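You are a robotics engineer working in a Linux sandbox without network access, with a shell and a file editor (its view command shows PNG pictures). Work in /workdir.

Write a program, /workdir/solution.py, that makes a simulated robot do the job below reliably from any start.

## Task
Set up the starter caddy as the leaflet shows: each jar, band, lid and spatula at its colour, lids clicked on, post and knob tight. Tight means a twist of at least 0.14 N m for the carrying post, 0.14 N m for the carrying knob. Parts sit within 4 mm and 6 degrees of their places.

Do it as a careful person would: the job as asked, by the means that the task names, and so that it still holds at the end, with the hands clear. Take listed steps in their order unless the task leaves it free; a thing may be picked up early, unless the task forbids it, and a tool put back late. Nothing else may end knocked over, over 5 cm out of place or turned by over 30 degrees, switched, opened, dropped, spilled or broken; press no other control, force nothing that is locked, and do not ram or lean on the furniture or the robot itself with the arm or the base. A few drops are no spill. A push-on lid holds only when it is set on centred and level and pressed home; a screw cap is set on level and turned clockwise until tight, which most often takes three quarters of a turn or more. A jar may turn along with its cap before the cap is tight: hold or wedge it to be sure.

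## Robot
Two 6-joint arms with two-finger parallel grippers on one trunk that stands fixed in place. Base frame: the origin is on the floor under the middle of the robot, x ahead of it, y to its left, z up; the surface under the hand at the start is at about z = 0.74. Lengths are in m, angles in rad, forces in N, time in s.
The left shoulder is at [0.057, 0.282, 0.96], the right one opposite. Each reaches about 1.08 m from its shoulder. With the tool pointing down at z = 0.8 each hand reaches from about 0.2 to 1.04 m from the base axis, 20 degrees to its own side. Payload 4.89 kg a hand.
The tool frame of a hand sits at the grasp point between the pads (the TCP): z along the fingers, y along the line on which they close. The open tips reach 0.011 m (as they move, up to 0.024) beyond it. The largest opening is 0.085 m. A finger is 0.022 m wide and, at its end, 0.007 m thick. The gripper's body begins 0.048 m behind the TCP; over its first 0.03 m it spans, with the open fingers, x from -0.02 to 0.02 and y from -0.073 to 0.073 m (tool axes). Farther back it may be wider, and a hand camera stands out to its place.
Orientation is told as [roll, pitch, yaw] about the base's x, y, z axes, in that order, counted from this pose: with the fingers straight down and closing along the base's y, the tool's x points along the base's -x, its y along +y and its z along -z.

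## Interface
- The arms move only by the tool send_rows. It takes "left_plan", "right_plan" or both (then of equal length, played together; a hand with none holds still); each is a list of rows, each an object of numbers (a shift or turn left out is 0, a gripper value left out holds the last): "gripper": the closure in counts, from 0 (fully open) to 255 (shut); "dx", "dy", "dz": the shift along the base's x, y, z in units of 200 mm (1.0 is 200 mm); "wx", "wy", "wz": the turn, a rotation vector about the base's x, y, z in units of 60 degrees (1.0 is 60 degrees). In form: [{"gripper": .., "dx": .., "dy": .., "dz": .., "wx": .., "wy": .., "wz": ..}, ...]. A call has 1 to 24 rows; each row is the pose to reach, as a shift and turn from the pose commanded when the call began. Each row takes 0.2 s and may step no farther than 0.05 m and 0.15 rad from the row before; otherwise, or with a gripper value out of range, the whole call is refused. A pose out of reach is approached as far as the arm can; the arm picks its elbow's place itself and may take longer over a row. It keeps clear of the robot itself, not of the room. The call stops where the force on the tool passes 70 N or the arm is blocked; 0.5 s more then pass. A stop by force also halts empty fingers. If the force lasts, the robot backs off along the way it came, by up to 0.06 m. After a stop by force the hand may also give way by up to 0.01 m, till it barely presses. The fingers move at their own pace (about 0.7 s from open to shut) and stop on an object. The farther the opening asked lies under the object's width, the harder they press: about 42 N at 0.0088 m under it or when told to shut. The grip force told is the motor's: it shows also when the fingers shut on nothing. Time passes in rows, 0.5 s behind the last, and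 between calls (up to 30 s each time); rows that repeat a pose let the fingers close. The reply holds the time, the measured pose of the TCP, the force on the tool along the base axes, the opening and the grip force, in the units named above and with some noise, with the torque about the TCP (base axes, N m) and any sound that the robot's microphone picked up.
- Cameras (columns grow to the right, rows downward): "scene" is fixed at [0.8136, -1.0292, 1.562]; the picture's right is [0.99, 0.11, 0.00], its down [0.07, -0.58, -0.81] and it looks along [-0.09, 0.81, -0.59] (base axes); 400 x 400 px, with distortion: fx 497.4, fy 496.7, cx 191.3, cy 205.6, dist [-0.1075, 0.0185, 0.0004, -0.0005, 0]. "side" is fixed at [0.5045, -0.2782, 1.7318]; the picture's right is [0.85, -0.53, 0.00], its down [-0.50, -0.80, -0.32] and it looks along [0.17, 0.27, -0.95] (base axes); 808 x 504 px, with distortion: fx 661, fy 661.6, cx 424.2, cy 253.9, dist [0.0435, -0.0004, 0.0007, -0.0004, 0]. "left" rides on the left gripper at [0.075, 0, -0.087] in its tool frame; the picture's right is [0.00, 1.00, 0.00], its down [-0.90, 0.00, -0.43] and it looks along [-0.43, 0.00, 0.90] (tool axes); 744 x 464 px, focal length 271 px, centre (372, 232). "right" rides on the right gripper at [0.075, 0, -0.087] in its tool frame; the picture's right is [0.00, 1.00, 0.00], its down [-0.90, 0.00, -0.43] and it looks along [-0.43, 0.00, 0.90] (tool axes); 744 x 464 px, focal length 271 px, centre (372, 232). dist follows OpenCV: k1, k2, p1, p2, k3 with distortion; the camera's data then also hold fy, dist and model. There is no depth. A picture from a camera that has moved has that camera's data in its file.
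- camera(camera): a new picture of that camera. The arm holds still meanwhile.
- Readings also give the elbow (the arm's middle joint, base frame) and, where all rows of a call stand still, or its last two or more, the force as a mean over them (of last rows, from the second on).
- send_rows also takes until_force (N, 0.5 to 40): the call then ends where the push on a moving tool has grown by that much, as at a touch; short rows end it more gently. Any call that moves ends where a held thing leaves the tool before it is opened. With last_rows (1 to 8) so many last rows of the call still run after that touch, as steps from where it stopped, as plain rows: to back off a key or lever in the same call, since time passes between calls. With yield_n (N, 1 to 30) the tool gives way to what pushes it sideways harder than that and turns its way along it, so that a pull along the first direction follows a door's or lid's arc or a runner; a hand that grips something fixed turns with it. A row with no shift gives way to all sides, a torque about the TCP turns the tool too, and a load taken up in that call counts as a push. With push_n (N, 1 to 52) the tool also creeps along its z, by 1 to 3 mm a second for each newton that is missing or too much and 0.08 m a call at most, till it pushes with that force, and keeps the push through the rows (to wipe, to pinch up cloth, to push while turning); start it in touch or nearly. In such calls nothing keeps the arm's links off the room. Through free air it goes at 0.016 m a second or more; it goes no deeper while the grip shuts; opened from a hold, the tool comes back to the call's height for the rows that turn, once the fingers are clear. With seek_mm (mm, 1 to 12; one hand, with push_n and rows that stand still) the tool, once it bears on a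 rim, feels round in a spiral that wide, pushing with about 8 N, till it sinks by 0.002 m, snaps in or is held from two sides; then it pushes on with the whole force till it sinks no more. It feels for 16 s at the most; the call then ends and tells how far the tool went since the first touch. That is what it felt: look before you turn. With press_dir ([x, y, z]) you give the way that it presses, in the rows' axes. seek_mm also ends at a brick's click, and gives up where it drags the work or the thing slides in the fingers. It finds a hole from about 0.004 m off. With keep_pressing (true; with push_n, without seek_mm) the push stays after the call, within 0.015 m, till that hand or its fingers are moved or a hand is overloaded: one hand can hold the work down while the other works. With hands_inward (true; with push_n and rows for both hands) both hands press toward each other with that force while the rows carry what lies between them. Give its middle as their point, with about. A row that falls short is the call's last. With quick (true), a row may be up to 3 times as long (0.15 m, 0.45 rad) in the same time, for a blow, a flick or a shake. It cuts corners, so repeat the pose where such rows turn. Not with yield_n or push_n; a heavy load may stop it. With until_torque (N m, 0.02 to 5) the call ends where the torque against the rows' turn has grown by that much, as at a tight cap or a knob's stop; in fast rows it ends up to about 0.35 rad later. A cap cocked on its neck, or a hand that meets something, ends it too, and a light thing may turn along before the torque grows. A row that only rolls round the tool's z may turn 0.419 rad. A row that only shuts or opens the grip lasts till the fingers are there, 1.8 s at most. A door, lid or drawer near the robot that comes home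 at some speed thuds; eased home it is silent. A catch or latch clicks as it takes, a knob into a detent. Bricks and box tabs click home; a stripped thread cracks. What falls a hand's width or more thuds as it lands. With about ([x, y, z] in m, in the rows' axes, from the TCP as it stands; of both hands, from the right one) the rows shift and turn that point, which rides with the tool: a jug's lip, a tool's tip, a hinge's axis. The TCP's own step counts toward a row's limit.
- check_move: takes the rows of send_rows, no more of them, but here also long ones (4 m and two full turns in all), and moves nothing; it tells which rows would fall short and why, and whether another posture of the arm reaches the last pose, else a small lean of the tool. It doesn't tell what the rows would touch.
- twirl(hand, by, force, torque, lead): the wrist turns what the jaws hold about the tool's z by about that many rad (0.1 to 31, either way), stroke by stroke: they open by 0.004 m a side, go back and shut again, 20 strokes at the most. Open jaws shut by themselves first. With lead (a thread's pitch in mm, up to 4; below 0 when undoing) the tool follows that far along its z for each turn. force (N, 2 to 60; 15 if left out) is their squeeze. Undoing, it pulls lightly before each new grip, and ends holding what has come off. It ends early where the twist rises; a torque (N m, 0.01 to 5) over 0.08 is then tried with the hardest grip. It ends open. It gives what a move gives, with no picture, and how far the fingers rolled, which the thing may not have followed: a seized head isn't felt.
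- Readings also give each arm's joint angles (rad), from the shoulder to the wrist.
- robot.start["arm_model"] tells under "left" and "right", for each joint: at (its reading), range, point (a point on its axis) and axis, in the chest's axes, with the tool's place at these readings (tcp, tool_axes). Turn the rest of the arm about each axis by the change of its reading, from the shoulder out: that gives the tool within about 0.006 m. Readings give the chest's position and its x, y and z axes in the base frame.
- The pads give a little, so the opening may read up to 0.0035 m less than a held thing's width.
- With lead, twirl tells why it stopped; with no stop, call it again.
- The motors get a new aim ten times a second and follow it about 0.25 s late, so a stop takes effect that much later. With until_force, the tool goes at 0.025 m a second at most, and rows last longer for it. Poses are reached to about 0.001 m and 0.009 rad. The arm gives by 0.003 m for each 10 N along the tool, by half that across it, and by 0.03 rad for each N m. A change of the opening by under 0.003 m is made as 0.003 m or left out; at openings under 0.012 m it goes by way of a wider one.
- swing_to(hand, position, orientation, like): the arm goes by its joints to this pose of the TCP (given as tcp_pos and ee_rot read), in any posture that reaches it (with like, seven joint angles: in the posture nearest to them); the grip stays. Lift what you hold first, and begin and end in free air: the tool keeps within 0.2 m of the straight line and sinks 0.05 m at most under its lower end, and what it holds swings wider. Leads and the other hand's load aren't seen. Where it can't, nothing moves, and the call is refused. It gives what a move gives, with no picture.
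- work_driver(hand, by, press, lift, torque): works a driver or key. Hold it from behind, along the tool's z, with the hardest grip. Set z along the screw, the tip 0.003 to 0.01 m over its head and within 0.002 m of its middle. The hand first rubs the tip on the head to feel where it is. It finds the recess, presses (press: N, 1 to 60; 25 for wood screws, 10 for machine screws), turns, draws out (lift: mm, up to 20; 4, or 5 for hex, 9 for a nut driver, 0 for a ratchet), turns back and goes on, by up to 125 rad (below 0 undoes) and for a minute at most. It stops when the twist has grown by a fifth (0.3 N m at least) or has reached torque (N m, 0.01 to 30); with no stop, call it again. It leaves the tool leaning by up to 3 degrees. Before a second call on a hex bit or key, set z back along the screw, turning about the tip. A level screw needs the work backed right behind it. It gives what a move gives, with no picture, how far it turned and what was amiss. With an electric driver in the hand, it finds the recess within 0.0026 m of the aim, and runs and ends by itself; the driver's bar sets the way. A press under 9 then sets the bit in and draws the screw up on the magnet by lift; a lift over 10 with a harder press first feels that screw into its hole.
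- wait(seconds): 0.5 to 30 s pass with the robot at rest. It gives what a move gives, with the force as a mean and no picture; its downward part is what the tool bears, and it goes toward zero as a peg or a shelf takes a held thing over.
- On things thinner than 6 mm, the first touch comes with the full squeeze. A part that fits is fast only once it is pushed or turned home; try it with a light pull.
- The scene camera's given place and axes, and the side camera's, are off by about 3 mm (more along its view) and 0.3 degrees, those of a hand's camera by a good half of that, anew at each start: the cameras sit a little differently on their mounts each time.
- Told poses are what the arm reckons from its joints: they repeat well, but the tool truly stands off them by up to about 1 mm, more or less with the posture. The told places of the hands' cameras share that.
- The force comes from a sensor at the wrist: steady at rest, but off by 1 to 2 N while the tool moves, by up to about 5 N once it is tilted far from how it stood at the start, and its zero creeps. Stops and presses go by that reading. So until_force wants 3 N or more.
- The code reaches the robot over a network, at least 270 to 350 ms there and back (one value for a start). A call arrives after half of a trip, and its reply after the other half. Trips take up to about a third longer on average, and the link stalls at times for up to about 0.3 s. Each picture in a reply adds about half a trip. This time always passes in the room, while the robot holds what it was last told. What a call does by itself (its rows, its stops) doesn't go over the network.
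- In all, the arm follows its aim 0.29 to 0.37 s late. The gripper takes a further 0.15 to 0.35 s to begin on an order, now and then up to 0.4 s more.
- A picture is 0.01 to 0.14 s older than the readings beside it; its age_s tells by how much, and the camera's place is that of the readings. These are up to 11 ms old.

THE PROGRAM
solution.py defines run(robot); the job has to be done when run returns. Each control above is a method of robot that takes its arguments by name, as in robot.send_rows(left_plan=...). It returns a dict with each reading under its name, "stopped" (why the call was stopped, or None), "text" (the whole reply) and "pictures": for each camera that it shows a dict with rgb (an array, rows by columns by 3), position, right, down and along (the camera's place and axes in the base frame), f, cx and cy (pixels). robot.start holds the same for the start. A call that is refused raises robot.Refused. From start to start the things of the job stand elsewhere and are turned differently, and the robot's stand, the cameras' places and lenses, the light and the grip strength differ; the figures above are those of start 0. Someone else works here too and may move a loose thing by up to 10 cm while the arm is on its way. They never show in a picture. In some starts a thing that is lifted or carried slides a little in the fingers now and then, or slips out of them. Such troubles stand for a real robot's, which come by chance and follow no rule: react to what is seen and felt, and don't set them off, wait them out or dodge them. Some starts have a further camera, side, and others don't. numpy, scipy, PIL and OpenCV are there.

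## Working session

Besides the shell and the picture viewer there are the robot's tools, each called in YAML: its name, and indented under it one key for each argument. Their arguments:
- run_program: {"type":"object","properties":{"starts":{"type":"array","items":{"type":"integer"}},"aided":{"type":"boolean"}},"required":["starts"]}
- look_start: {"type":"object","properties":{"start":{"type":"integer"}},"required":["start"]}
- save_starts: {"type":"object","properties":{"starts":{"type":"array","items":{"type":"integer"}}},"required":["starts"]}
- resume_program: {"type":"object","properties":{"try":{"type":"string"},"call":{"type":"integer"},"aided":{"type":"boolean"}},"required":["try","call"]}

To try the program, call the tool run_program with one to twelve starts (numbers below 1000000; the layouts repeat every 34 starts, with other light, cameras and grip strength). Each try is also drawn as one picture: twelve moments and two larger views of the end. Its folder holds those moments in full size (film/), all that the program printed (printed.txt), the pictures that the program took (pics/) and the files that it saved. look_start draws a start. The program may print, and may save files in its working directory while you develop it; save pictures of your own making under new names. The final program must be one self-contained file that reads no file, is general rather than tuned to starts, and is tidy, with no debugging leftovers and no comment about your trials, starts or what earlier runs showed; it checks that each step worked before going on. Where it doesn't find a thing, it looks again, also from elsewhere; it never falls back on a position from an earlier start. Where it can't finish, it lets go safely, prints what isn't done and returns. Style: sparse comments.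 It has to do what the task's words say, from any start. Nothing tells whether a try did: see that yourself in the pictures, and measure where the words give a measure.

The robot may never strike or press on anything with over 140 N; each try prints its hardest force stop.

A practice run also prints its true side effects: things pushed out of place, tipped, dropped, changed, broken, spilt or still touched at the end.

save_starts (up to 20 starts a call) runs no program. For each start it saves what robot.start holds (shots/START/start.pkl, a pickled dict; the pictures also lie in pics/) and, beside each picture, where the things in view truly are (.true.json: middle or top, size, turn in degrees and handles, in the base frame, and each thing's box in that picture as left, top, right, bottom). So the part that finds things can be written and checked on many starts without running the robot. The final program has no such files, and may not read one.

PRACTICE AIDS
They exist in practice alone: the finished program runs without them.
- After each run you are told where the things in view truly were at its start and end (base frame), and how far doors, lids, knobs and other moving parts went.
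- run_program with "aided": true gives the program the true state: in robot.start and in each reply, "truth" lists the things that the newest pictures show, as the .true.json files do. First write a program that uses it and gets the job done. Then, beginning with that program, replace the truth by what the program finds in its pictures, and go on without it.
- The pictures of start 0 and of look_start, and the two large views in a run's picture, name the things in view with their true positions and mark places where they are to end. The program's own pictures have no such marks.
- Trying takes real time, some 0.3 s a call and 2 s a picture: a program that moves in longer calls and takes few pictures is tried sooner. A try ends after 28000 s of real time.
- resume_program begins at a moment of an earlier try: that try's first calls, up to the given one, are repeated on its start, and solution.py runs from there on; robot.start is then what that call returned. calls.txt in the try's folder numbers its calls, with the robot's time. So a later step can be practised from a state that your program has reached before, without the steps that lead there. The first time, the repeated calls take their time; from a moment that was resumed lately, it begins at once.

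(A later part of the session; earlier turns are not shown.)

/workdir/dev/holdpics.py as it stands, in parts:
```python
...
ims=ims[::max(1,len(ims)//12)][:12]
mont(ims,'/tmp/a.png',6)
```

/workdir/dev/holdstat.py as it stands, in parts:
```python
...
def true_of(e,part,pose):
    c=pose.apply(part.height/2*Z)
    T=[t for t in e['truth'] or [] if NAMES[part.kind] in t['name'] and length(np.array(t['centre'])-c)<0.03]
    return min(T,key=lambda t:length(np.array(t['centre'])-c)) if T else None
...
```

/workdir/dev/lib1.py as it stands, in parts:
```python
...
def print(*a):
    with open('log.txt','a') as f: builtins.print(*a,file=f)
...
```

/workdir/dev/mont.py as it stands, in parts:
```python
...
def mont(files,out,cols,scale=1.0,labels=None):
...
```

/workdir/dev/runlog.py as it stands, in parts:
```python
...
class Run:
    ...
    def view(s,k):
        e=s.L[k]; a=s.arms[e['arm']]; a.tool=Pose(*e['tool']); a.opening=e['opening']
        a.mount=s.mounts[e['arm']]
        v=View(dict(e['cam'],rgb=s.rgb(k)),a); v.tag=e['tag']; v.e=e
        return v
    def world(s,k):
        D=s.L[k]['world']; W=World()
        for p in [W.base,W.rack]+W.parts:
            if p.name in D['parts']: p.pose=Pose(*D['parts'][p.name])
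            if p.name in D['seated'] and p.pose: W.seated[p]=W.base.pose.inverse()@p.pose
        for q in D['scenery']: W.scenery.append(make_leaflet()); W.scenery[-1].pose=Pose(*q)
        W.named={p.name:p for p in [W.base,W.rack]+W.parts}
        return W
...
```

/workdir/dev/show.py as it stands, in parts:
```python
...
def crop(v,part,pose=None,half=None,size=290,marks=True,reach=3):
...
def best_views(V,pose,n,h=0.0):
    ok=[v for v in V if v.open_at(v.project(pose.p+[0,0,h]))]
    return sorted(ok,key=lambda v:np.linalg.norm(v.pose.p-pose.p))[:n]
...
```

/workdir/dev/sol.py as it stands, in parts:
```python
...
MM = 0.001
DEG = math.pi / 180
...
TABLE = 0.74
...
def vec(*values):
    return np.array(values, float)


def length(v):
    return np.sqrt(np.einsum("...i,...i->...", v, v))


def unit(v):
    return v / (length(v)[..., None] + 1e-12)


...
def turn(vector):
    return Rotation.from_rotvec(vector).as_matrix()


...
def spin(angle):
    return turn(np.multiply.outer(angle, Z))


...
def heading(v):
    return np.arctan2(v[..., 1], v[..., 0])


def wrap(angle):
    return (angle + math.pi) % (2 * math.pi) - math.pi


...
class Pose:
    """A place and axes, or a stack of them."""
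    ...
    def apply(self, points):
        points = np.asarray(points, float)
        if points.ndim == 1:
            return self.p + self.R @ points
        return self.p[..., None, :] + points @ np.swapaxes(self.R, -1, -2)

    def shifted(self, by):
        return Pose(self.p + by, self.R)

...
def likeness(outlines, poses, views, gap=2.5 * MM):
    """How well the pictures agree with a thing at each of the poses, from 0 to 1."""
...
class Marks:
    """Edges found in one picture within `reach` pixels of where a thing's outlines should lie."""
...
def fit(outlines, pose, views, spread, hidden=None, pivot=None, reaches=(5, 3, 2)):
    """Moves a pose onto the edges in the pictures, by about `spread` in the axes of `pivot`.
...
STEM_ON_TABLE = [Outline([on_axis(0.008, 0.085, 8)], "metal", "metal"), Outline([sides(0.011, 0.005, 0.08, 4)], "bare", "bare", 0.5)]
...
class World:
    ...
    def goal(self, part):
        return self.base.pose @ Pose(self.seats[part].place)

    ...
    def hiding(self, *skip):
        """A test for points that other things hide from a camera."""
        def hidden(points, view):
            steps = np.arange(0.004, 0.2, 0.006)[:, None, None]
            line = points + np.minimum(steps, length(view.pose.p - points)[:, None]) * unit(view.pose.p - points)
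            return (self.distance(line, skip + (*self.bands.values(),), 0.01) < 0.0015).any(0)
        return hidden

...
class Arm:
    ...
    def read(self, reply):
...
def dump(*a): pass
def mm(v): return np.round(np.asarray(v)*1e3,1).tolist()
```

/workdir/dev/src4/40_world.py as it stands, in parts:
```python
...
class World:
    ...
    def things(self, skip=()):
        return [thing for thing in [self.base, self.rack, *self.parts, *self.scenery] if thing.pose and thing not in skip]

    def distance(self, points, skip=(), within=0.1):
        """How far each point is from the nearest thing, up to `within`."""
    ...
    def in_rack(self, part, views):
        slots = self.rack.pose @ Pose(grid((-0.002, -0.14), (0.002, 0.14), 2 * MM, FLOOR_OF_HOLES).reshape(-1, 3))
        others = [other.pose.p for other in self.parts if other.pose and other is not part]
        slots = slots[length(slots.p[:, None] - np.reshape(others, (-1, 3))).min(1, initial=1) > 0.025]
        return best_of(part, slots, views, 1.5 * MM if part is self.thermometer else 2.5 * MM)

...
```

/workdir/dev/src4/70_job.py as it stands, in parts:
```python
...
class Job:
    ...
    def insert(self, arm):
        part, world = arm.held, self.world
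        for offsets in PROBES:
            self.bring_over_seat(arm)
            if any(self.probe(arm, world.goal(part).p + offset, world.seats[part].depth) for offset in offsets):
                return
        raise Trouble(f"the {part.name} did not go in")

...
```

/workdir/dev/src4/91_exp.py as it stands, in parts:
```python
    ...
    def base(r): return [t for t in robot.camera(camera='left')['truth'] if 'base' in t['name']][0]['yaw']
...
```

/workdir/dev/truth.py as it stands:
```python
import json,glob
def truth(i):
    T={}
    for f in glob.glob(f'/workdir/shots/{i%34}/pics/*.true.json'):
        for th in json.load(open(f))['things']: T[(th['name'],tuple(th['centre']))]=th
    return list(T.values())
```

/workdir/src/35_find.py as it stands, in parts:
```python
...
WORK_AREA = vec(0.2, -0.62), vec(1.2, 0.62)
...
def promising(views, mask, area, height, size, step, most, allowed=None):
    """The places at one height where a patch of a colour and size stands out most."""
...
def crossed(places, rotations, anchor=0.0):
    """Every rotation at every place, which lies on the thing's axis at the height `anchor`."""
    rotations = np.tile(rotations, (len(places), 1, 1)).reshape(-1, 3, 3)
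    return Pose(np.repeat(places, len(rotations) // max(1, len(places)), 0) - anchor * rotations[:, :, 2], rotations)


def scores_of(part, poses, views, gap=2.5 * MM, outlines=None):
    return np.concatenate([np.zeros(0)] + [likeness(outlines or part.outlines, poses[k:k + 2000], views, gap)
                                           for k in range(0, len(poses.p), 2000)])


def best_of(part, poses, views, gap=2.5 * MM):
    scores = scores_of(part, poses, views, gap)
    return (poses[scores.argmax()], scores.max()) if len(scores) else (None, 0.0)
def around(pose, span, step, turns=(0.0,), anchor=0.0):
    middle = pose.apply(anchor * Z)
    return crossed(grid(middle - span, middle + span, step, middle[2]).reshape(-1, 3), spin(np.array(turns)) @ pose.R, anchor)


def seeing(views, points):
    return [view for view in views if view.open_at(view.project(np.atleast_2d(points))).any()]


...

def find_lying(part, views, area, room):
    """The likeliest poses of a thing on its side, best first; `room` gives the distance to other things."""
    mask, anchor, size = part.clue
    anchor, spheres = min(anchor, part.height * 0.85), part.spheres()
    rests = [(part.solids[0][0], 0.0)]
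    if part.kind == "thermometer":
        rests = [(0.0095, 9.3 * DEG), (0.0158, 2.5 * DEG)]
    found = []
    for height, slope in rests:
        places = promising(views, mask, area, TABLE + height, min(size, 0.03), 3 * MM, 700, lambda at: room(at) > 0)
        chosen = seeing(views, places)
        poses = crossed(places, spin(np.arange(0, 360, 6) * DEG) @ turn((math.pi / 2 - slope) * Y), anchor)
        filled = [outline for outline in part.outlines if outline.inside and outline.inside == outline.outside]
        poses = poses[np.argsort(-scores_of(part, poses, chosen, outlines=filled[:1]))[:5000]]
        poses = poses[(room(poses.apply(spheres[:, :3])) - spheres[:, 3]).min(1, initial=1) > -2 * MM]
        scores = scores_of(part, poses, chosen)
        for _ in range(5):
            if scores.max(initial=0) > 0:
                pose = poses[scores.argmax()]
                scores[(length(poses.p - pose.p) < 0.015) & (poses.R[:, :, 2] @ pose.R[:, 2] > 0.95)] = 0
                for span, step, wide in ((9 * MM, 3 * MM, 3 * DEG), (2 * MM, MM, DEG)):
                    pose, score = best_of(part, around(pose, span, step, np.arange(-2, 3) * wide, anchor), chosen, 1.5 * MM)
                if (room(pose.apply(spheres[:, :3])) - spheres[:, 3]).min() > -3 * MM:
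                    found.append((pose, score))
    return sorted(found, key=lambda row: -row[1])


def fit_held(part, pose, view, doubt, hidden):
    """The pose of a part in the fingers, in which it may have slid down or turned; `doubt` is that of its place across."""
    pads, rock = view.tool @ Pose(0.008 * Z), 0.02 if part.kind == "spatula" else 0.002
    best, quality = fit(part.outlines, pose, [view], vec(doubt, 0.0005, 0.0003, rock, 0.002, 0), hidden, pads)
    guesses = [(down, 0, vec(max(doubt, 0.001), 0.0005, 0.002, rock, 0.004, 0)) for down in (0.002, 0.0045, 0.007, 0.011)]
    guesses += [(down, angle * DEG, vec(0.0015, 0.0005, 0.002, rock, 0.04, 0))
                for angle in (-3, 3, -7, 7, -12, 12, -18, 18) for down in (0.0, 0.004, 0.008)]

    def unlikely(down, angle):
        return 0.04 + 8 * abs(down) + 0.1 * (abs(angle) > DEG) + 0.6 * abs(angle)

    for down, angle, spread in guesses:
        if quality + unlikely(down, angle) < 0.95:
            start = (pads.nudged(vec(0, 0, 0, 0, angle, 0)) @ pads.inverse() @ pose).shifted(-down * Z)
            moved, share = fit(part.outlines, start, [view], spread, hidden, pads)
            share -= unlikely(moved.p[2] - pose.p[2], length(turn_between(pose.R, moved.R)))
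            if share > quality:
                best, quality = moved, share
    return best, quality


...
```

```bash
cd /workdir && python - <<'E'
p='src/35_find.py'; s=open(p).read()
a=s.index('def find_lying('); b=s.index('def fit_held(')
s=s[:a]+'''def find_stems(part, views, area, room):
    """The likeliest poses of the thermometer on the table, best first; `room` gives the distance to other things."""
    outlines, spheres, found = part.outlines + STEM_ON_TABLE, part.spheres(), []
    for height, slope in ((0.0095, 9.3 * DEG), (0.0158, 2.5 * DEG)):
        places = promising(views, "metal", area, TABLE + height, 0.004, 3 * MM, 900, lambda at: room(at) > 0)
        chosen = seeing(views, places)
        poses = crossed(places, spin(np.arange(0, 360, 6) * DEG) @ turn((math.pi / 2 - slope) * Y), 0.05)
        poses = poses[np.argsort(-scores_of(STEM_ON_TABLE[:1], poses, chosen))[:5000]]
        poses = poses[(room(poses.apply(spheres[:, :3])) - spheres[:, 3]).min(1, initial=1) > -3 * MM]
        scores = scores_of(outlines, poses, chosen)
        for _ in range(6):
            if scores.max(initial=0) > 0:
                pose = poses[scores.argmax()]
                scores[(length(poses.p - pose.p) < 0.015) & (poses.R[:, :, 2] @ pose.R[:, 2] > 0.95)] = 0
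                for span, step, wide in ((9 * MM, 3 * MM, 3 * DEG), (2 * MM, MM, DEG)):
                    pose, score = best_of(outlines, around(pose, span, step, np.arange(-2, 3) * wide, 0.05), chosen, 1.5 * MM)
                found.append((pose, score))
    return sorted(found, key=lambda row: -row[1])


'''+s[b:]
s=s.replace('''def scores_of(part, poses, views, gap=2.5 * MM, outlines=None):
    return np.concatenate([np.zeros(0)] + [likeness(outlines or part.outlines, poses[k:k + 2000], views, gap)
                                           for k in range(0, len(poses.p), 2000)])


def best_of(part, poses, views, gap=2.5 * MM):
    scores = scores_of(part, poses, views, gap)''','''def scores_of(outlines, poses, views, gap=2.5 * MM):
    chunks = [likeness(outlines, poses[k:k + 2000], views, gap) for k in range(0, len(poses.p) if views else 0, 2000)]
    return np.concatenate(chunks) if chunks else np.zeros(len(poses.p))


def best_of(outlines, poses, views, gap=2.5 * MM):
    scores = scores_of(outlines, poses, views, gap)''')
import re
def fix(s): return re.sub(r'best_of\((part|base|first|self\.rack),',r'best_of(\1.outlines,',s)
open(p,'w').write(fix(s))
for p in ('src/40_world.py','src/70_job.py'):
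    s=open(p).read(); open(p,'w').write(fix(s))
E
python build.py; cat > dev/thtest.py <<'E'
import sys,time;sys.path.insert(0,'/workdir/dev')
from runlog import *
from truth import truth
def true_thermo(s):
    t=[t for t in truth(s) if 'thermo' in t['name']]
    if not t: return None
    t=t[0]; R=spin((t['yaw']-90)*DEG)@turn(t['tilt']*DEG*Y)
    return Pose(np.array(t['centre'])-0.055*R[:,2],R)
def load(name):
    s=int(name.split('start')[1])
    if name.startswith('008'):
        import wd; V,W=wd.world(s); V=[v for v in V if v.tag in('survey','calib')] or V
    else:
        r=Run(name); V=[r.view(k) for k in range(14)]; W=r.world(14)
    W.thermometer.pose=None
    return s,V,W
if __name__=='__main__':
  for name in sys.argv[1:]:
    s,V,W=load(name); T=true_thermo(s); th=W.thermometer; t=time.time()
    F=find_stems(th,V,WORK_AREA,lambda p:W.distance(p,(th,),0.05))
    rp,rs=W.in_rack(th,V)
    err=lambda p:int(1e3*max(length(p.p-T.p),length(p.apply(.105*Z)-T.apply(.105*Z))))
    print(name,len(V),'tilt',round(math.degrees(math.acos(T.R[2,2]))),'rack',(round(rs,2),err(rp)),'lying',[(round(float(sc),2),err(p)) for p,sc in F[:6]],round(time.time()-t,1),flush=True)
E
python dev/thtest.py $(ls runs | grep 008_) 010_start5 010_start1 > /tmp/o1 2>&1 & python dev/thtest.py $(ls runs | grep 013_) 012_start6 012_start12 > /tmp/o2 2>&1; wait; cat /tmp/o1 /tmp/o2 | sed 's/np.float64//g'
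```

```text
008_start11 14 tilt 81 rack ((0.43), 354) lying [(0.71, 2), (0.71, 2), (0.7, 0), (0.65, 15), (0.65, 15), (0.65, 16)] 5.2
008_start15 14 tilt 81 rack ((0.49), 282) lying [(0.82, 3), (0.8, 6), (0.76, 14), (0.74, 13), (0.64, 10), (0.64, 11)] 4.8
008_start17 14 tilt 81 rack ((0.45), 251) lying [(0.73, 1), (0.71, 13), (0.71, 13), (0.71, 3), (0.67, 6), (0.67, 18)] 5.1
008_start28 14 tilt 87 rack ((0.36), 243) lying [(0.63, 105), (0.63, 105), (0.62, 765), (0.62, 764), (0.61, 124), (0.61, 128)] 5.2
008_start29 14 tilt 3 rack ((0.86), 3) lying [(0.67, 374), (0.66, 374), (0.66, 456), (0.62, 460), (0.55, 226), (0.54, 228)] 5.2
008_start3 14 tilt 81 rack ((0.44), 217) lying [(0.6, 210), (0.6, 209), (0.6, 207), (0.59, 286), (0.59, 286), (0.58, 317)] 5.8
008_start32 14 tilt 81 rack ((0.46), 213) lying [(0.77, 1), (0.73, 5), (0.72, 13), (0.72, 13), (0.65, 19), (0.61, 9)] 5.9
008_start4 14 tilt 81 rack ((0.45), 308) lying [(0.73, 0), (0.7, 3), (0.68, 13), (0.68, 13), (0.62, 7), (0.6, 17)] 5.4
008_start42 14 tilt 81 rack ((0.4), 207) lying [(0.76, 1), (0.76, 1), (0.73, 19), (0.73, 19), (0.72, 9), (0.7, 6)] 5.0
008_start7 14 tilt 81 rack ((0.39), 290) lying [(0.82, 3), (0.75, 13), (0.71, 8), (0.68, 13), (0.58, 629), (0.55, 844)] 5.8
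010_start5 14 tilt 81 rack ((0.38), 274) lying [(0.73, 2), (0.72, 4), (0.68, 12), (0.67, 11), (0.66, 15), (0.65, 12)] 5.1
010_start1 14 tilt 81 rack ((0.45), 247) lying [(0.85, 4), (0.85, 4), (0.81, 7), (0.75, 10), (0.73, 14), (0.73, 14)] 5.0
013_start35 14 tilt 81 rack ((0.42), 248) lying [(0.84, 3), (0.84, 3), (0.81, 5), (0.75, 12), (0.75, 14), (0.73, 9)] 5.4
013_start37 14 tilt 81 rack ((0.45), 203) lying [(0.57, 209), (0.57, 209), (0.54, 438), (0.53, 191), (0.52, 326), (0.51, 282)] 4.9
013_start38 14 tilt 81 rack ((0.45), 307) lying [(0.75, 0), (0.72, 13), (0.64, 16), (0.64, 14), (0.63, 9), (0.63, 7)] 5.1
013_start43 14 tilt 3 rack ((0.78), 2) lying [(0.6, 233), (0.6, 233), (0.6, 218), (0.6, 234), (0.59, 306), (0.59, 300)] 5.0
013_start48 14 tilt 81 rack ((0.46), 347) lying [(0.81, 0), (0.72, 12), (0.67, 7), (0.66, 13), (0.62, 145), (0.6, 145)] 5.4
013_start54 14 tilt 3 rack ((0.85), 4) lying [(0.57, 266), (0.56, 265), (0.53, 713), (0.53, 661), (0.53, 409), (0.53, 659)] 5.3
013_start56 14 tilt 81 rack ((0.44), 387) lying [(0.82, 1), (0.82, 1), (0.78, 13), (0.74, 12), (0.72, 9), (0.67, 14)] 5.5
013_start58 14 tilt 81 rack ((0.39), 305) lying [(0.83, 1), (0.77, 12), (0.73, 8), (0.71, 17), (0.69, 16), (0.68, 18)] 5.6
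013_start61 14 tilt 81 rack ((0.4), 229) lying [(0.78, 1), (0.78, 1), (0.74, 15), (0.74, 15), (0.69, 8), (0.65, 15)] 5.0
013_start65 14 tilt 81 rack ((0.42), 254) lying [(0.84, 3), (0.83, 3), (0.83, 1), (0.8, 13), (0.8, 13), (0.8, 11)] 5.3
013_start66 14 tilt 81 rack ((0.46), 201) lying [(0.74, 3), (0.69, 13), (0.65, 19), (0.64, 10), (0.64, 19), (0.62, 9)] 5.4
013_start68 14 tilt 81 rack ((0.45), 221) lying [(0.84, 2), (0.81, 12), (0.81, 12), (0.75, 7), (0.74, 6), (0.68, 8)] 5.5
012_start6 14 tilt 3 rack ((0.69), 4) lying [(0.57, 301), (0.57, 301), (0.56, 255), (0.56, 251), (0.55, 333), (0.54, 387)] 4.6
012_start12 14 tilt 3 rack ((0.75), 4) lying [(0.61, 373), (0.59, 383), (0.56, 326), (0.54, 310), (0.52, 1039), (0.51, 1106)] 4.8
```

```bash
cd /workdir && cat > /tmp/t2.py <<'E'
import sys;sys.path.insert(0,'/workdir/dev')
from thtest import *
ims=[]
for name in ('008_start3','008_start28','008_start15','013_start61'):
    s,V,W=load(name); T=true_thermo(s); th=W.thermometer
    for v in best_views(V,T,4,0.01):
        im=crop(v,th,T,half=70,size=340,marks=False); ImageDraw.Draw(im).text((20,2),f"{name} {V.index(v)}",fill=(255,0,0)); ims.append(im)
    print(name,mm(T.p),mm(T.apply(.105*Z)))
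mont(ims,'/tmp/a.png',4)
E
rm -f /tmp/a.png; python /tmp/t2.py
```

```text
008_start3 [984.3, -144.5, 741.4] [1081.1, -107.3, 757.8]
008_start28 [879.8, 48.9, 752.1] [779.0, 77.8, 757.6]
008_start15 [1044.6, 18.9, 741.4] [1032.0, -84.0, 757.8]
013_start61 [1060.1, 59.2, 741.4] [972.1, 114.2, 757.8]
```

View /tmp/a.png

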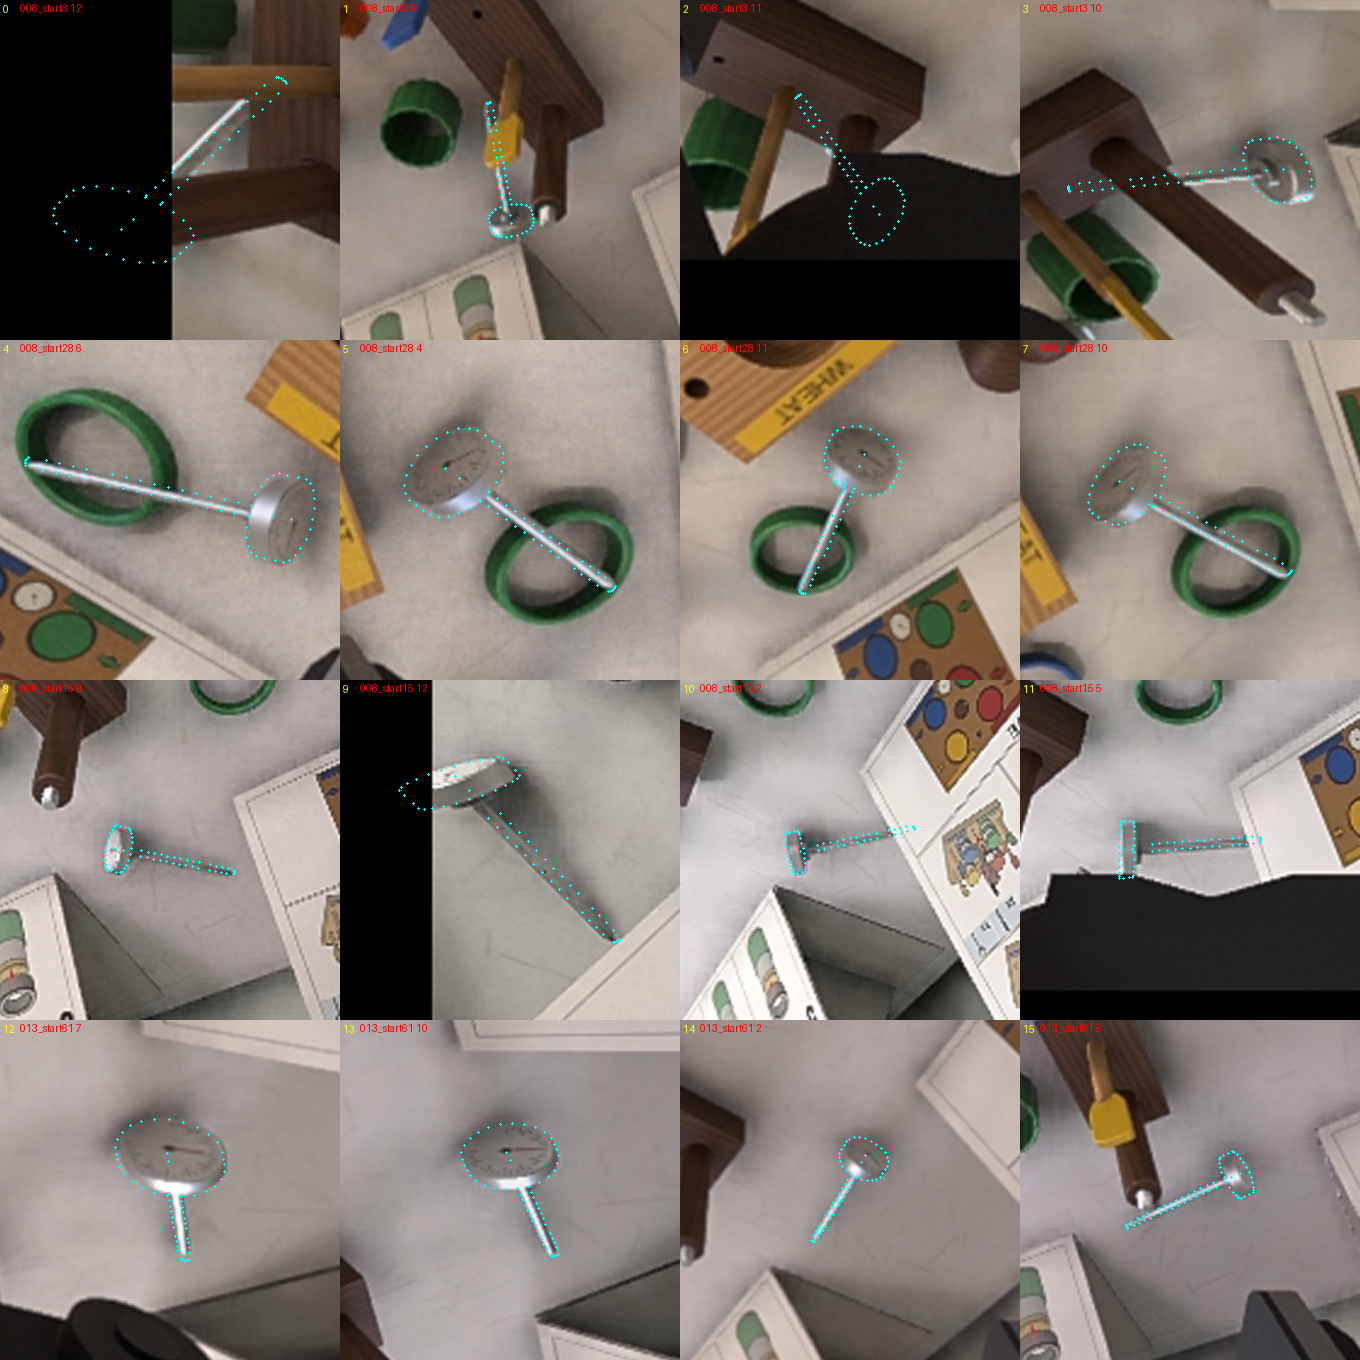

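```bash
cd /workdir && sed -i 's/    F=find_stems(th,V,WORK_AREA/    V0=V; V=[v.without(W.things()) for v in V]\n    F=find_stems(th,V,WORK_AREA/; s/rp,rs=W.in_rack(th,V)/rp,rs=W.in_rack(th,V0)/' dev/thtest.py && python dev/thtest.py $(ls runs | grep 008_) 010_start5 010_start1 > /tmp/o1 2>&1 & cd /workdir; sleep 1; python dev/thtest.py $(ls runs | grep 013_) 012_start6 012_start12 > /tmp/o2 2>&1; wait; cat /tmp/o1 /tmp/o2 | sed 's/np.float64//g'
```

```text
008_start11 14 tilt 81 rack ((0.43), 354) lying [(0.71, 2), (0.7, 0), (0.65, 16), (0.65, 16), (0.65, 16), (0.63, 15)] 6.0
008_start15 14 tilt 81 rack ((0.49), 282) lying [(0.79, 15), (0.75, 9), (0.74, 12), (0.74, 12), (0.74, 12), (0.66, 116)] 6.1
008_start17 14 tilt 81 rack ((0.45), 251) lying [(0.72, 1), (0.72, 1), (0.7, 13), (0.7, 12), (0.67, 12), (0.65, 17)] 5.8
008_start28 14 tilt 87 rack ((0.36), 243) lying [(0.7, 9), (0.68, 12), (0.6, 11), (0.54, 548), (0.53, 29), (0.53, 34)] 6.2
008_start29 14 tilt 3 rack ((0.86), 3) lying [(0.57, 135), (0.54, 190), (0.54, 262), (0.54, 253), (0.53, 212), (0.53, 265)] 6.8
008_start3 14 tilt 81 rack ((0.44), 217) lying [(0.59, 278), (0.58, 188), (0.56, 280), (0.55, 289), (0.55, 302), (0.55, 276)] 6.2
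008_start32 14 tilt 81 rack ((0.46), 213) lying [(0.7, 4), (0.6, 21), (0.58, 169), (0.58, 163), (0.57, 126), (0.56, 448)] 6.7
008_start4 14 tilt 81 rack ((0.45), 308) lying [(0.74, 0), (0.71, 4), (0.7, 14), (0.7, 14), (0.63, 497), (0.62, 499)] 6.2
008_start42 14 tilt 81 rack ((0.4), 207) lying [(0.79, 4), (0.76, 19), (0.76, 19), (0.71, 13), (0.65, 194), (0.65, 192)] 7.4
008_start7 14 tilt 81 rack ((0.39), 290) lying [(0.82, 3), (0.75, 13), (0.71, 8), (0.68, 13), (0.66, 20), (0.54, 629)] 6.5
010_start5 14 tilt 81 rack ((0.38), 274) lying [(0.73, 2), (0.72, 4), (0.68, 12), (0.66, 15), (0.65, 12), (0.55, 385)] 6.4
010_start1 14 tilt 81 rack ((0.45), 247) lying [(0.85, 4), (0.85, 4), (0.81, 7), (0.75, 10), (0.74, 14), (0.68, 22)] 6.2
013_start35 14 tilt 81 rack ((0.42), 248) lying [(0.85, 3), (0.85, 3), (0.85, 3), (0.75, 13), (0.69, 13), (0.68, 20)] 5.9
013_start37 14 tilt 81 rack ((0.45), 203) lying [(0.67, 12), (0.58, 292), (0.58, 284), (0.56, 277), (0.56, 260), (0.56, 175)] 6.3
013_start38 14 tilt 81 rack ((0.45), 307) lying [(0.76, 0), (0.72, 13), (0.68, 6), (0.64, 7), (0.61, 18), (0.59, 486)] 5.7
013_start43 14 tilt 3 rack ((0.78), 2) lying [(0.53, 367), (0.51, 277), (0.51, 424), (0.51, 278), (0.5, 273), (0.5, 260)] 6.6
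013_start48 14 tilt 81 rack ((0.46), 347) lying [(0.81, 0), (0.8, 2), (0.72, 12), (0.67, 7), (0.66, 13), (0.61, 132)] 6.0
013_start54 14 tilt 3 rack ((0.85), 4) lying [(0.53, 153), (0.53, 173), (0.52, 149), (0.52, 183), (0.51, 150), (0.51, 206)] 6.5
013_start56 14 tilt 81 rack ((0.44), 387) lying [(0.82, 1), (0.82, 1), (0.79, 4), (0.78, 13), (0.74, 12), (0.67, 14)] 6.5
013_start58 14 tilt 81 rack ((0.39), 305) lying [(0.83, 1), (0.77, 12), (0.73, 8), (0.71, 17), (0.7, 18), (0.69, 20)] 6.7
013_start61 14 tilt 81 rack ((0.4), 229) lying [(0.77, 3), (0.77, 3), (0.74, 15), (0.74, 15), (0.72, 18), (0.57, 657)] 6.9
013_start65 14 tilt 81 rack ((0.42), 254) lying [(0.84, 3), (0.84, 3), (0.8, 13), (0.79, 12), (0.76, 12), (0.76, 19)] 6.0
013_start66 14 tilt 81 rack ((0.46), 201) lying [(0.73, 3), (0.67, 16), (0.62, 9), (0.6, 170), (0.58, 166), (0.58, 125)] 6.0
013_start68 14 tilt 81 rack ((0.45), 221) lying [(0.84, 2), (0.81, 12), (0.81, 12), (0.7, 7), (0.67, 41), (0.59, 169)] 6.1
012_start6 14 tilt 3 rack ((0.69), 4) lying [(0.55, 222), (0.55, 380), (0.55, 222), (0.54, 400), (0.54, 325), (0.51, 198)] 6.0
012_start12 14 tilt 3 rack ((0.75), 4) lying [(0.61, 373), (0.59, 162), (0.57, 302), (0.57, 162), (0.56, 326), (0.54, 369)] 5.8
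```

```bash
cd /workdir && cat > /tmp/t3.py <<'E'
import sys;sys.path.insert(0,'/workdir/dev')
from thtest import *
import json
ims=[]
for s in range(34):
    T=true_thermo(s)
    if T is None or T.R[2,2]>0.9: continue
    S=np.array([t['centre'] for t in truth(s) if 'spatula' in t['name']]); B=np.array([t['centre'] for t in truth(s) if 'base' in t['name']][0])
    a,b=max(itertools.combinations(S,2),key=lambda ab:length(ab[0]-ab[1])); y=unit(b-a); y*=np.sign(y[1]); x=np.cross(y,Z)
    o=(a if (b-a)@y>0 else b)+0.126*y
    f=lambda p:np.round([(p-o)@x*1e3,(p-o)@y*1e3]).astype(int).tolist()
    d=T.apply(.105*Z)
    print(s,len(S),'tip',f(T.p),'dial',f(d),'dial world',np.round(d[:2],2),'reach',[round(length((d-sh)[:2]),2) for sh in (vec(.057,.282,0),vec(.057,-.282,0))],'stem vs outward',round(math.degrees(wrap(heading(T.p-d)-heading(d-vec(.057,.282*np.sign(d[1]),0))))))
    js=glob.glob(f'shots/{s}/pics/*side.png')
    if js and f(d)[0]>-20:
        im=Image.open(js[0]).convert('RGB'); tj=json.load(open(js[0][:-4]+'.true.json')); bx=[t for t in tj['things'] if 'thermo' in t['name']]
        if bx:
            bx=bx[0]['box']; c=((bx[0]+bx[2])/2,(bx[1]+bx[3])/2); im=im.crop((c[0]-110,c[1]-110,c[0]+110,c[1]+110)).resize((330,330),Image.LANCZOS); ImageDraw.Draw(im).text((20,2),f"layout {s}",fill=(255,0,0)); ims.append(im)
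mont(ims,'/tmp/a.png',4)
E
rm -f /tmp/a.png; python /tmp/t3.py | sed 's/np.float64//g'
```

```text
0 4 tip [55, -187] dial [-43, -153] dial world [ 0.73 -0.27] reach [(0.87), (0.67)] stem vs outward -65
1 4 tip [42, -180] dial [-61, -197] dial world [ 0.72 -0.18] reach [(0.81), (0.67)] stem vs outward -45
3 4 tip [48, 113] dial [90, 208] dial world [ 1.08 -0.11] reach [(1.1), (1.04)] stem vs outward -169
4 4 tip [-298, 111] dial [-206, 62] dial world [0.81 0.03] reach [(0.8), (0.82)] stem vs outward 123
5 4 tip [20, 299] dial [-47, 220] dial world [ 0.99 -0.01] reach [(0.98), (0.97)] stem vs outward -13
7 4 tip [40, -201] dial [-62, -224] dial world [ 0.65 -0.17] reach [(0.75), (0.61)] stem vs outward -40
8 4 tip [-33, 227] dial [71, 226] dial world [ 1.06 -0.07] reach [(1.07), (1.03)] stem vs outward 125
11 4 tip [-174, 223] dial [-273, 255] dial world [0.95 0.02] reach [(0.93), (0.94)] stem vs outward -90
14 4 tip [-149, -174] dial [-252, -165] dial world [0.58 0.02] reach [(0.59), (0.61)] stem vs outward -25
15 4 tip [-7, 341] dial [51, 254] dial world [ 1.03 -0.08] reach [(1.04), (0.99)] stem vs outward 72
16 4 tip [42, -110] dial [15, -210] dial world [ 0.76 -0.29] reach [(0.91), (0.71)] stem vs outward 26
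17 4 tip [-185, 54] dial [-216, 153] dial world [0.86 0.24] reach [(0.8), (0.96)] stem vs outward -116
18 4 tip [17, 213] dial [117, 188] dial world [ 1.03 -0.2 ] reach [(1.09), (0.98)] stem vs outward 118
19 4 tip [-41, 196] dial [40, 259] dial world [ 1.04 -0.1 ] reach [(1.05), (1.0)] stem vs outward 162
22 4 tip [-227, -116] dial [-289, -199] dial world [ 0.49 -0.15] reach [(0.62), (0.46)] stem vs outward -12
24 4 tip [-284, -90] dial [-201, -152] dial world [ 0.57 -0.06] reach [(0.62), (0.56)] stem vs outward 78
25 4 tip [-41, 190] dial [59, 217] dial world [ 1.04 -0.07] reach [(1.04), (1.0)] stem vs outward 133
26 4 tip [-8, -220] dial [-108, -193] dial world [ 0.7  -0.23] reach [(0.82), (0.64)] stem vs outward -65
27 4 tip [43, 272] dial [-58, 244] dial world [0.97 0.11] reach [(0.93), (1.0)] stem vs outward -22
28 4 tip [-92, 215] dial [-184, 165] dial world [0.78 0.08] reach [(0.75), (0.81)] stem vs outward 0
31 4 tip [-104, -204] dial [0, -207] dial world [ 0.74 -0.34] reach [(0.93), (0.69)] stem vs outward 141
32 4 tip [-68, -16] dial [-72, -120] dial world [ 0.67 -0.19] reach [(0.78), (0.62)] stem vs outward -8
33 4 tip [12, 281] dial [-90, 264] dial world [0.96 0.03] reach [(0.94), (0.95)] stem vs outward -20
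```

View /tmp/a.png

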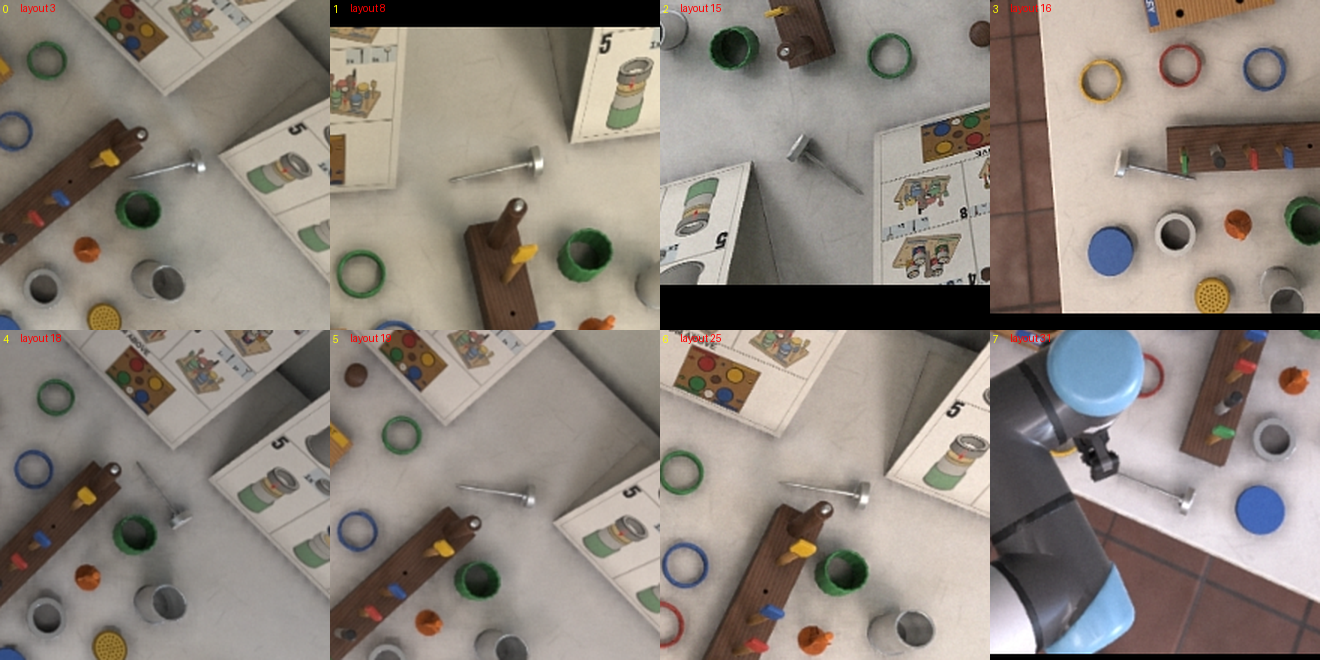

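```bash
cd /workdir && cat > /tmp/d1.py <<'E'
import sys;sys.path.insert(0,'/workdir/dev')
from holdstat import *
out=[]
for d in sorted(glob.glob('/workdir/runs/'+sys.argv[1])):
    r=Run(d.split('/')[-1])
    for k,e in enumerate(r.L):
        if e['tag'].startswith('done'):
            W=r.world(k); part=W.named[e['tag'][5:]]; v=r.view(k); t=true_of(e,part,part.pose)
            sp=vec(0.001,0.001,0.0005,0.01,0.01,0.05*(part.kind=='spatula'))
            p,q=fit(part.outlines,part.pose,[v],sp,W.hiding(part),reaches=(3,2))
            L=[float(likeness([o],Pose([p.p],[p.R]),[v])[0]) for o in part.outlines if o.weight]
            up=part.pose.shifted(W.seats[part].depth*Z)
            p2,q2=fit(part.outlines,up,[v],sp,W.hiding(part),reaches=(3,2))
            m=Marks(part.outlines,p,v,2,W.hiding(part))
            err=t and round(length(np.array(t['centre'])-part.pose.apply(part.height/2*Z))*1e3,1)
            out.append(dict(run=d[-2:],k=k,kind=part.kind,name=part.name,q=q,q2=q2,L=L,n=m.expected,err=err,tilt=t and t['tilt'],like=float(likeness(part.outlines,Pose([p.p],[p.R]),[v])[0]),like2=float(likeness(part.outlines,Pose([p2.p],[p2.R]),[v])[0])))
pickle.dump(out,open(sys.argv[2],'wb'))
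E
python /tmp/d1.py '013_start[34]*' /tmp/d_a.pkl & python /tmp/d1.py '013_start[56]*' /tmp/d_b.pkl; wait; python - <<'E'
import pickle,numpy as np
np.set_printoptions(precision=2,suppress=True,linewidth=200)
R=pickle.load(open('/tmp/d_a.pkl','rb'))+pickle.load(open('/tmp/d_b.pkl','rb'))
for kind in ('post','knob','jar','band','lid','spatula','pen','thermometer'):
    r=[x for x in R if x['kind']==kind and not (x['err'] and x['err']>4)]
    P=lambda k:np.percentile([x[k] for x in r],[0,10,50,100],axis=0).T
    print(kind,len(r),'q',P('q'),'q_up',P('q2'),'n',P('n'),'like',P('like'),'like_up',P('like2'))
for x in R:
    if x['err'] and x['err']>4 or (x['kind']=='jar' and (x['q']<0.3 or x['err'] is None)): print({k:(np.round(v,2) if isinstance(v,(float,list)) else v) for k,v in x.items()})
E
```

```text
post 12 q [0.61 0.74 0.82 0.85] q_up [0.38 0.55 0.59 0.71] n [54. 54. 54. 54.] like [0.49 0.54 0.7  0.79] like_up [0.46 0.47 0.63 0.72]
knob 12 q [0.45 0.54 0.63 0.72] q_up [0.09 0.17 0.26 0.41] n [24. 24. 24. 24.] like [0.21 0.22 0.24 0.54] like_up [0.22 0.22 0.26 0.57]
jar 42 q [0.19 0.27 0.46 0.64] q_up [0.11 0.15 0.36 0.86] n [8. 8. 8. 8.] like [0.26 0.34 0.45 0.76] like_up [0.11 0.16 0.25 0.59]
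band 40 q [0.19 0.48 0.58 0.82] q_up [0.   0.   0.03 0.07] n [19. 19. 25. 28.] like [0.1  0.38 0.47 0.52] like_up [0.02 0.02 0.04 0.05]
lid 30 q [0.35 0.39 0.49 0.69] q_up [0.09 0.15 0.2  0.3 ] n [28. 28. 28. 28.] like [0.52 0.57 0.65 0.74] like_up [0.37 0.41 0.51 0.64]
spatula 20 q [0.69 0.77 0.86 0.97] q_up [0.39 0.4  0.49 0.58] n [38. 38. 38. 38.] like [0.35 0.74 0.84 0.89] like_up [0.25 0.4  0.43 0.48]
pen 5 q [0.7  0.78 0.91 0.96] q_up [0.46 0.51 0.63 0.66] n [16.  25.6 40.  40. ] like [0.28 0.34 0.53 0.61] like_up [0.22 0.26 0.37 0.44]
thermometer 1 q [0.31 0.31 0.31 0.31] q_up [0.46 0.46 0.46 0.46] n [50. 50. 50. 50.] like [0.71 0.71 0.71 0.71] like_up [0.66 0.66 0.66 0.66]
{'run': '35', 'k': 28, 'kind': 'jar', 'name': 'blue jar', 'q': np.float64(0.24), 'q2': np.float64(0.18), 'L': array([0.18, 0.69, 0.89]), 'n': np.int64(8), 'err': np.float64(1.7), 'tilt': 0, 'like': np.float64(0.37), 'like2': np.float64(0.12)}
{'run': '38', 'k': 103, 'kind': 'thermometer', 'name': 'thermometer', 'q': np.float64(0.37), 'q2': np.float64(0.39), 'L': array([0.58, 0.59, 0.79]), 'n': np.int64(50), 'err': np.float64(4.8), 'tilt': 5, 'like': np.float64(0.64), 'like2': np.float64(0.73)}
{'run': '43', 'k': 31, 'kind': 'jar', 'name': 'green jar', 'q': np.float64(0.27), 'q2': np.float64(0.16), 'L': array([0.1 , 0.72, 0.89]), 'n': np.int64(8), 'err': np.float64(0.7), 'tilt': 0, 'like': np.float64(0.29), 'like2': np.float64(0.12)}
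{'run': '48', 'k': 32, 'kind': 'jar', 'name': 'green jar', 'q': np.float64(0.19), 'q2': np.float64(0.28), 'L': array([0.19, 0.86, 0.89]), 'n': np.int64(8), 'err': np.float64(2.0), 'tilt': 0, 'like': np.float64(0.41), 'like2': np.float64(0.21)}
{'run': '54', 'k': 28, 'kind': 'jar', 'name': 'blue jar', 'q': np.float64(0.0), 'q2': np.float64(0.0), 'L': array([0.13, 0.04, 0.02]), 'n': 0, 'err': np.float64(19.5), 'tilt': 52, 'like': np.float64(0.06), 'like2': np.float64(0.06)}
{'run': '54', 'k': 32, 'kind': 'jar', 'name': 'green jar', 'q': np.float64(0.27), 'q2': np.float64(0.15), 'L': array([0.22, 0.83, 0.89]), 'n': np.int64(8), 'err': np.float64(1.2), 'tilt': 0, 'like': np.float64(0.43), 'like2': np.float64(0.22)}
{'run': '54', 'k': 44, 'kind': 'band', 'name': 'blue band', 'q': np.float64(0.15), 'q2': np.float64(0.0), 'L': array([0.33, 0.02]), 'n': np.int64(25), 'err': np.float64(27.5), 'tilt': 48, 'like': np.float64(0.08), 'like2': np.float64(0.04)}
{'run': '56', 'k': 106, 'kind': 'thermometer', 'name': 'thermometer', 'q': np.float64(0.45), 'q2': np.float64(0.56), 'L': array([0.89, 0.67, 0.13]), 'n': np.int64(30), 'err': np.float64(5.6), 'tilt': 6, 'like': np.float64(0.44), 'like2': np.float64(0.71)}
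{'run': '58', 'k': 27, 'kind': 'jar', 'name': 'blue jar', 'q': np.float64(0.28), 'q2': np.float64(0.23), 'L': array([0.14, 0.77, 0.89]), 'n': np.int64(8), 'err': np.float64(2.3), 'tilt': 0, 'like': np.float64(0.34), 'like2': np.float64(0.22)}
{'run': '61', 'k': 27, 'kind': 'jar', 'name': 'blue jar', 'q': np.float64(0.29), 'q2': np.float64(0.26), 'L': array([0.22, 0.72, 0.89]), 'n': np.int64(8), 'err': np.float64(1.5), 'tilt': 0, 'like': np.float64(0.42), 'like2': np.float64(0.26)}
{'run': '61', 'k': 32, 'kind': 'jar', 'name': 'green jar', 'q': np.float64(0.27), 'q2': np.float64(0.13), 'L': array([0.13, 0.68, 0.89]), 'n': np.int64(8), 'err': np.float64(1.3), 'tilt': 0, 'like': np.float64(0.31), 'like2': np.float64(0.19)}
{'run': '61', 'k': 42, 'kind': 'jar', 'name': 'red jar', 'q': np.float64(0.2), 'q2': np.float64(0.42), 'L': array([0.55, 0.02, 0.02]), 'n': np.int64(8), 'err': np.float64(17.3), 'tilt': 38, 'like': np.float64(0.1), 'like2': np.float64(0.28)}
{'run': '65', 'k': 31, 'kind': 'jar', 'name': 'green jar', 'q': np.float64(0.26), 'q2': np.float64(0.17), 'L': array([0.1 , 0.59, 0.89]), 'n': np.int64(8), 'err': np.float64(1.4), 'tilt': 0, 'like': np.float64(0.26), 'like2': np.float64(0.16)}
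{'run': '65', 'k': 35, 'kind': 'jar', 'name': 'yellow jar', 'q': np.float64(0.28), 'q2': np.float64(0.19), 'L': array([0.22, 0.1 , 0.68]), 'n': np.int64(8), 'err': np.float64(9.6), 'tilt': 24, 'like': np.float64(0.24), 'like2': np.float64(0.1)}
```

```bash
cd /workdir && for s in 38 56 58 35; do echo == $s; grep -A14 '^thermometer' runs/013_start$s/log.txt | grep -v hold | tail -12; done; cat > /tmp/d2.py <<'E'
import sys;sys.path.insert(0,'/workdir/dev')
from holdstat import *
ims=[]
for s in (38,56,58):
    r=Run(f'013_start{s}'); k=len(r.L)-1; e=r.L[k]; W=r.world(k)
    print([t for t in e['truth'] if 'thermo' in t['name'] or 'base' in t['name'] or 'pen' in t['name']], mm(W.goal(W.thermometer).p), mm(W.base.pose.p))
    for kk in (k-1,k):
        v=r.view(kk); ims.append(crop(v,W.thermometer,Pose(W.goal(W.thermometer).p),size=440,half=110,marks=False))
mont(ims,'/tmp/a.png',3)
from truth import truth
print([(s,t['tilt'],t['centre'][2]) for s in range(34) for t in truth(s) if 'thermo' in t['name'] and t['tilt']<20])
E
rm -f /tmp/a.png; python /tmp/d2.py
```

```text
== 38
thermometer t 1234 right lean 53 w 36.0 54.0 cost 2.9
  sight 98 0.72 0.77 [-0.1, -2.5, -0.1] tilt [242.6, -956.4]
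  gripped 35.2 32.5 [-0.1, 0.1, -0.1]
  base 0.73 [-8.5, -3.2] -3.8
  base 0.88 [-0.0, 0.5] 0.1
  probe [0.4, 0.1] 4 True height 0.8 of 22.0 [0.2, 0.3] [2.1, 1.4, 3.7]
  base 0.76 [-0.1, -0.1] 0.0
  done 103 0.46 [-0.2, -0.5, 1.3] [-1.9, -5.1]
cpu 29
== 56
thermometer t 1330 right lean -46 w 36.0 54.0 cost 0.3
  sight 102 0.7 0.7 [2.3, -0.9, -0.8] tilt [-982.5, -84.6]
  gripped 35.2 32.5 [-0.7, 0.5, 0.2]
  base 0.83 [0.2, -0.0] -0.1
  probe [0.2, 0.4] 4 True height -2.2 of 22.0 [-0.2, 0.8] [1.6, 0.3, 0.1]
  base 0.91 [-0.2, 0.4] 0.1
  done 106 0.4 [-0.6, -1.2, 0.2] [14.0, 6.1]
cpu 29
== 58
thermometer t 1370 left lean 46 w 36.0 54.0 cost 0.2
  sight 99 0.87 0.9 [-0.7, -2.0, -1.1] tilt [193.7, -966.6]
  gripped 36.0 36.5 [-0.3, -0.4, 0.7]
  base 0.88 [-2.8, -0.0] 0.0
  probe [-0.4, -0.2] 4 True height 0.4 of 22.0 [0.0, -0.0] [-2.5, 1.7, 1.1]
  base 0.81 [0.1, -0.3] -0.1
  done 103 0.34 [-0.4, -0.5, 0.2] [-3.6, 5.0]
cpu 29
== 35
thermometer t 1355 right lean -39 w 36.0 54.0 cost 0.2
  sight 100 0.53 0.59 [1.9, 1.4, -0.5] tilt [-803.3, 572.6]
  gripped 36.0 22.3 [-0.0, 0.3, -0.1]
  base 0.93 [0.2, 0.6] -0.0
  base 0.9 [-0.2, -0.1] 0.0
  probe [0.2, -0.1] 4 True height 16.9 of 22.0 [0.4, 0.1] [-2.6, -0.1, 1.9]
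  probe [0.2, -0.1] 7 True height 16.9 of 22.0 [0.5, 0.1] [-2.8, 0.0, 2.1]
  probe [0.2, -0.1] 10 True height 16.9 of 22.0 [0.6, -0.0] [-3.1, 0.1, 2.2]
  base 0.95 [0.0, 0.0] 0.0
  probe [-0.2, -0.3] 4 True height 17.2 of 22.0 [0.1, -0.0] [-2.9, 0.1, 2.5]
  probe [-0.2, -0.3] 7 True height 17.2 of 22.0 [0.2, -0.0] [-2.7, 0.5, 2.5]
[{'name': 'caddy base', 'centre': [0.652, 0.007, 0.76], 'size': [0.24, 0.176, 0.04], 'yaw': -52.0, 'tilt': 0, 'foot_top_z': [0.74, 0.78]}, {'name': 'long thermometer', 'centre': [0.602, -0.029, 0.801], 'size': [0.036, 0.036, 0.11], 'yaw': 85.0, 'tilt': 5, 'foot_top_z': [0.744, 0.858]}, {'name': 'marker pen', 'centre': [0.701, 0.045, 0.81], 'size': [0.014, 0.014, 0.128], 'yaw': -33.0, 'tilt': 0, 'foot_top_z': [0.746, 0.874]}] [604.2, -33.3, 746.0] [652.8, 5.2, 740.0]
[{'name': 'caddy base', 'centre': [0.698, -0.031, 0.76], 'size': [0.24, 0.176, 0.04], 'yaw': 44.0, 'tilt': 0, 'foot_top_z': [0.74, 0.78]}, {'name': 'long thermometer', 'centre': [0.737, -0.074, 0.801], 'size': [0.036, 0.036, 0.11], 'yaw': -143.0, 'tilt': 6, 'foot_top_z': [0.743, 0.858]}, {'name': 'marker pen', 'centre': [0.654, 0.014, 0.81], 'size': [0.014, 0.014, 0.128], 'yaw': -28.0, 'tilt': 0, 'foot_top_z': [0.746, 0.874]}] [742.5, -75.4, 746.0] [699.5, -30.7, 740.0]
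[{'name': 'caddy base', 'centre': [0.626, 0.116, 0.76], 'size': [0.24, 0.176, 0.04], 'yaw': -45.0, 'tilt': 0, 'foot_top_z': [0.74, 0.78]}, {'name': 'long thermometer', 'centre': [0.58, 0.07, 0.801], 'size': [0.036, 0.036, 0.11], 'yaw': 60.0, 'tilt': 5, 'foot_top_z': [0.744, 0.857]}, {'name': 'marker pen', 'centre': [0.67, 0.16, 0.81], 'size': [0.014, 0.014, 0.128], 'yaw': -23.0, 'tilt': 0, 'foot_top_z': [0.746, 0.874]}] [580.6, 72.6, 746.0] [624.3, 116.6, 740.0]
[(2, 3, 0.801), (6, 3, 0.801), (9, 3, 0.801), (10, 3, 0.801), (12, 3, 0.801), (13, 3, 0.801), (20, 3, 0.801), (21, 3, 0.801), (23, 3, 0.801), (29, 3, 0.801), (30, 3, 0.801)]
```

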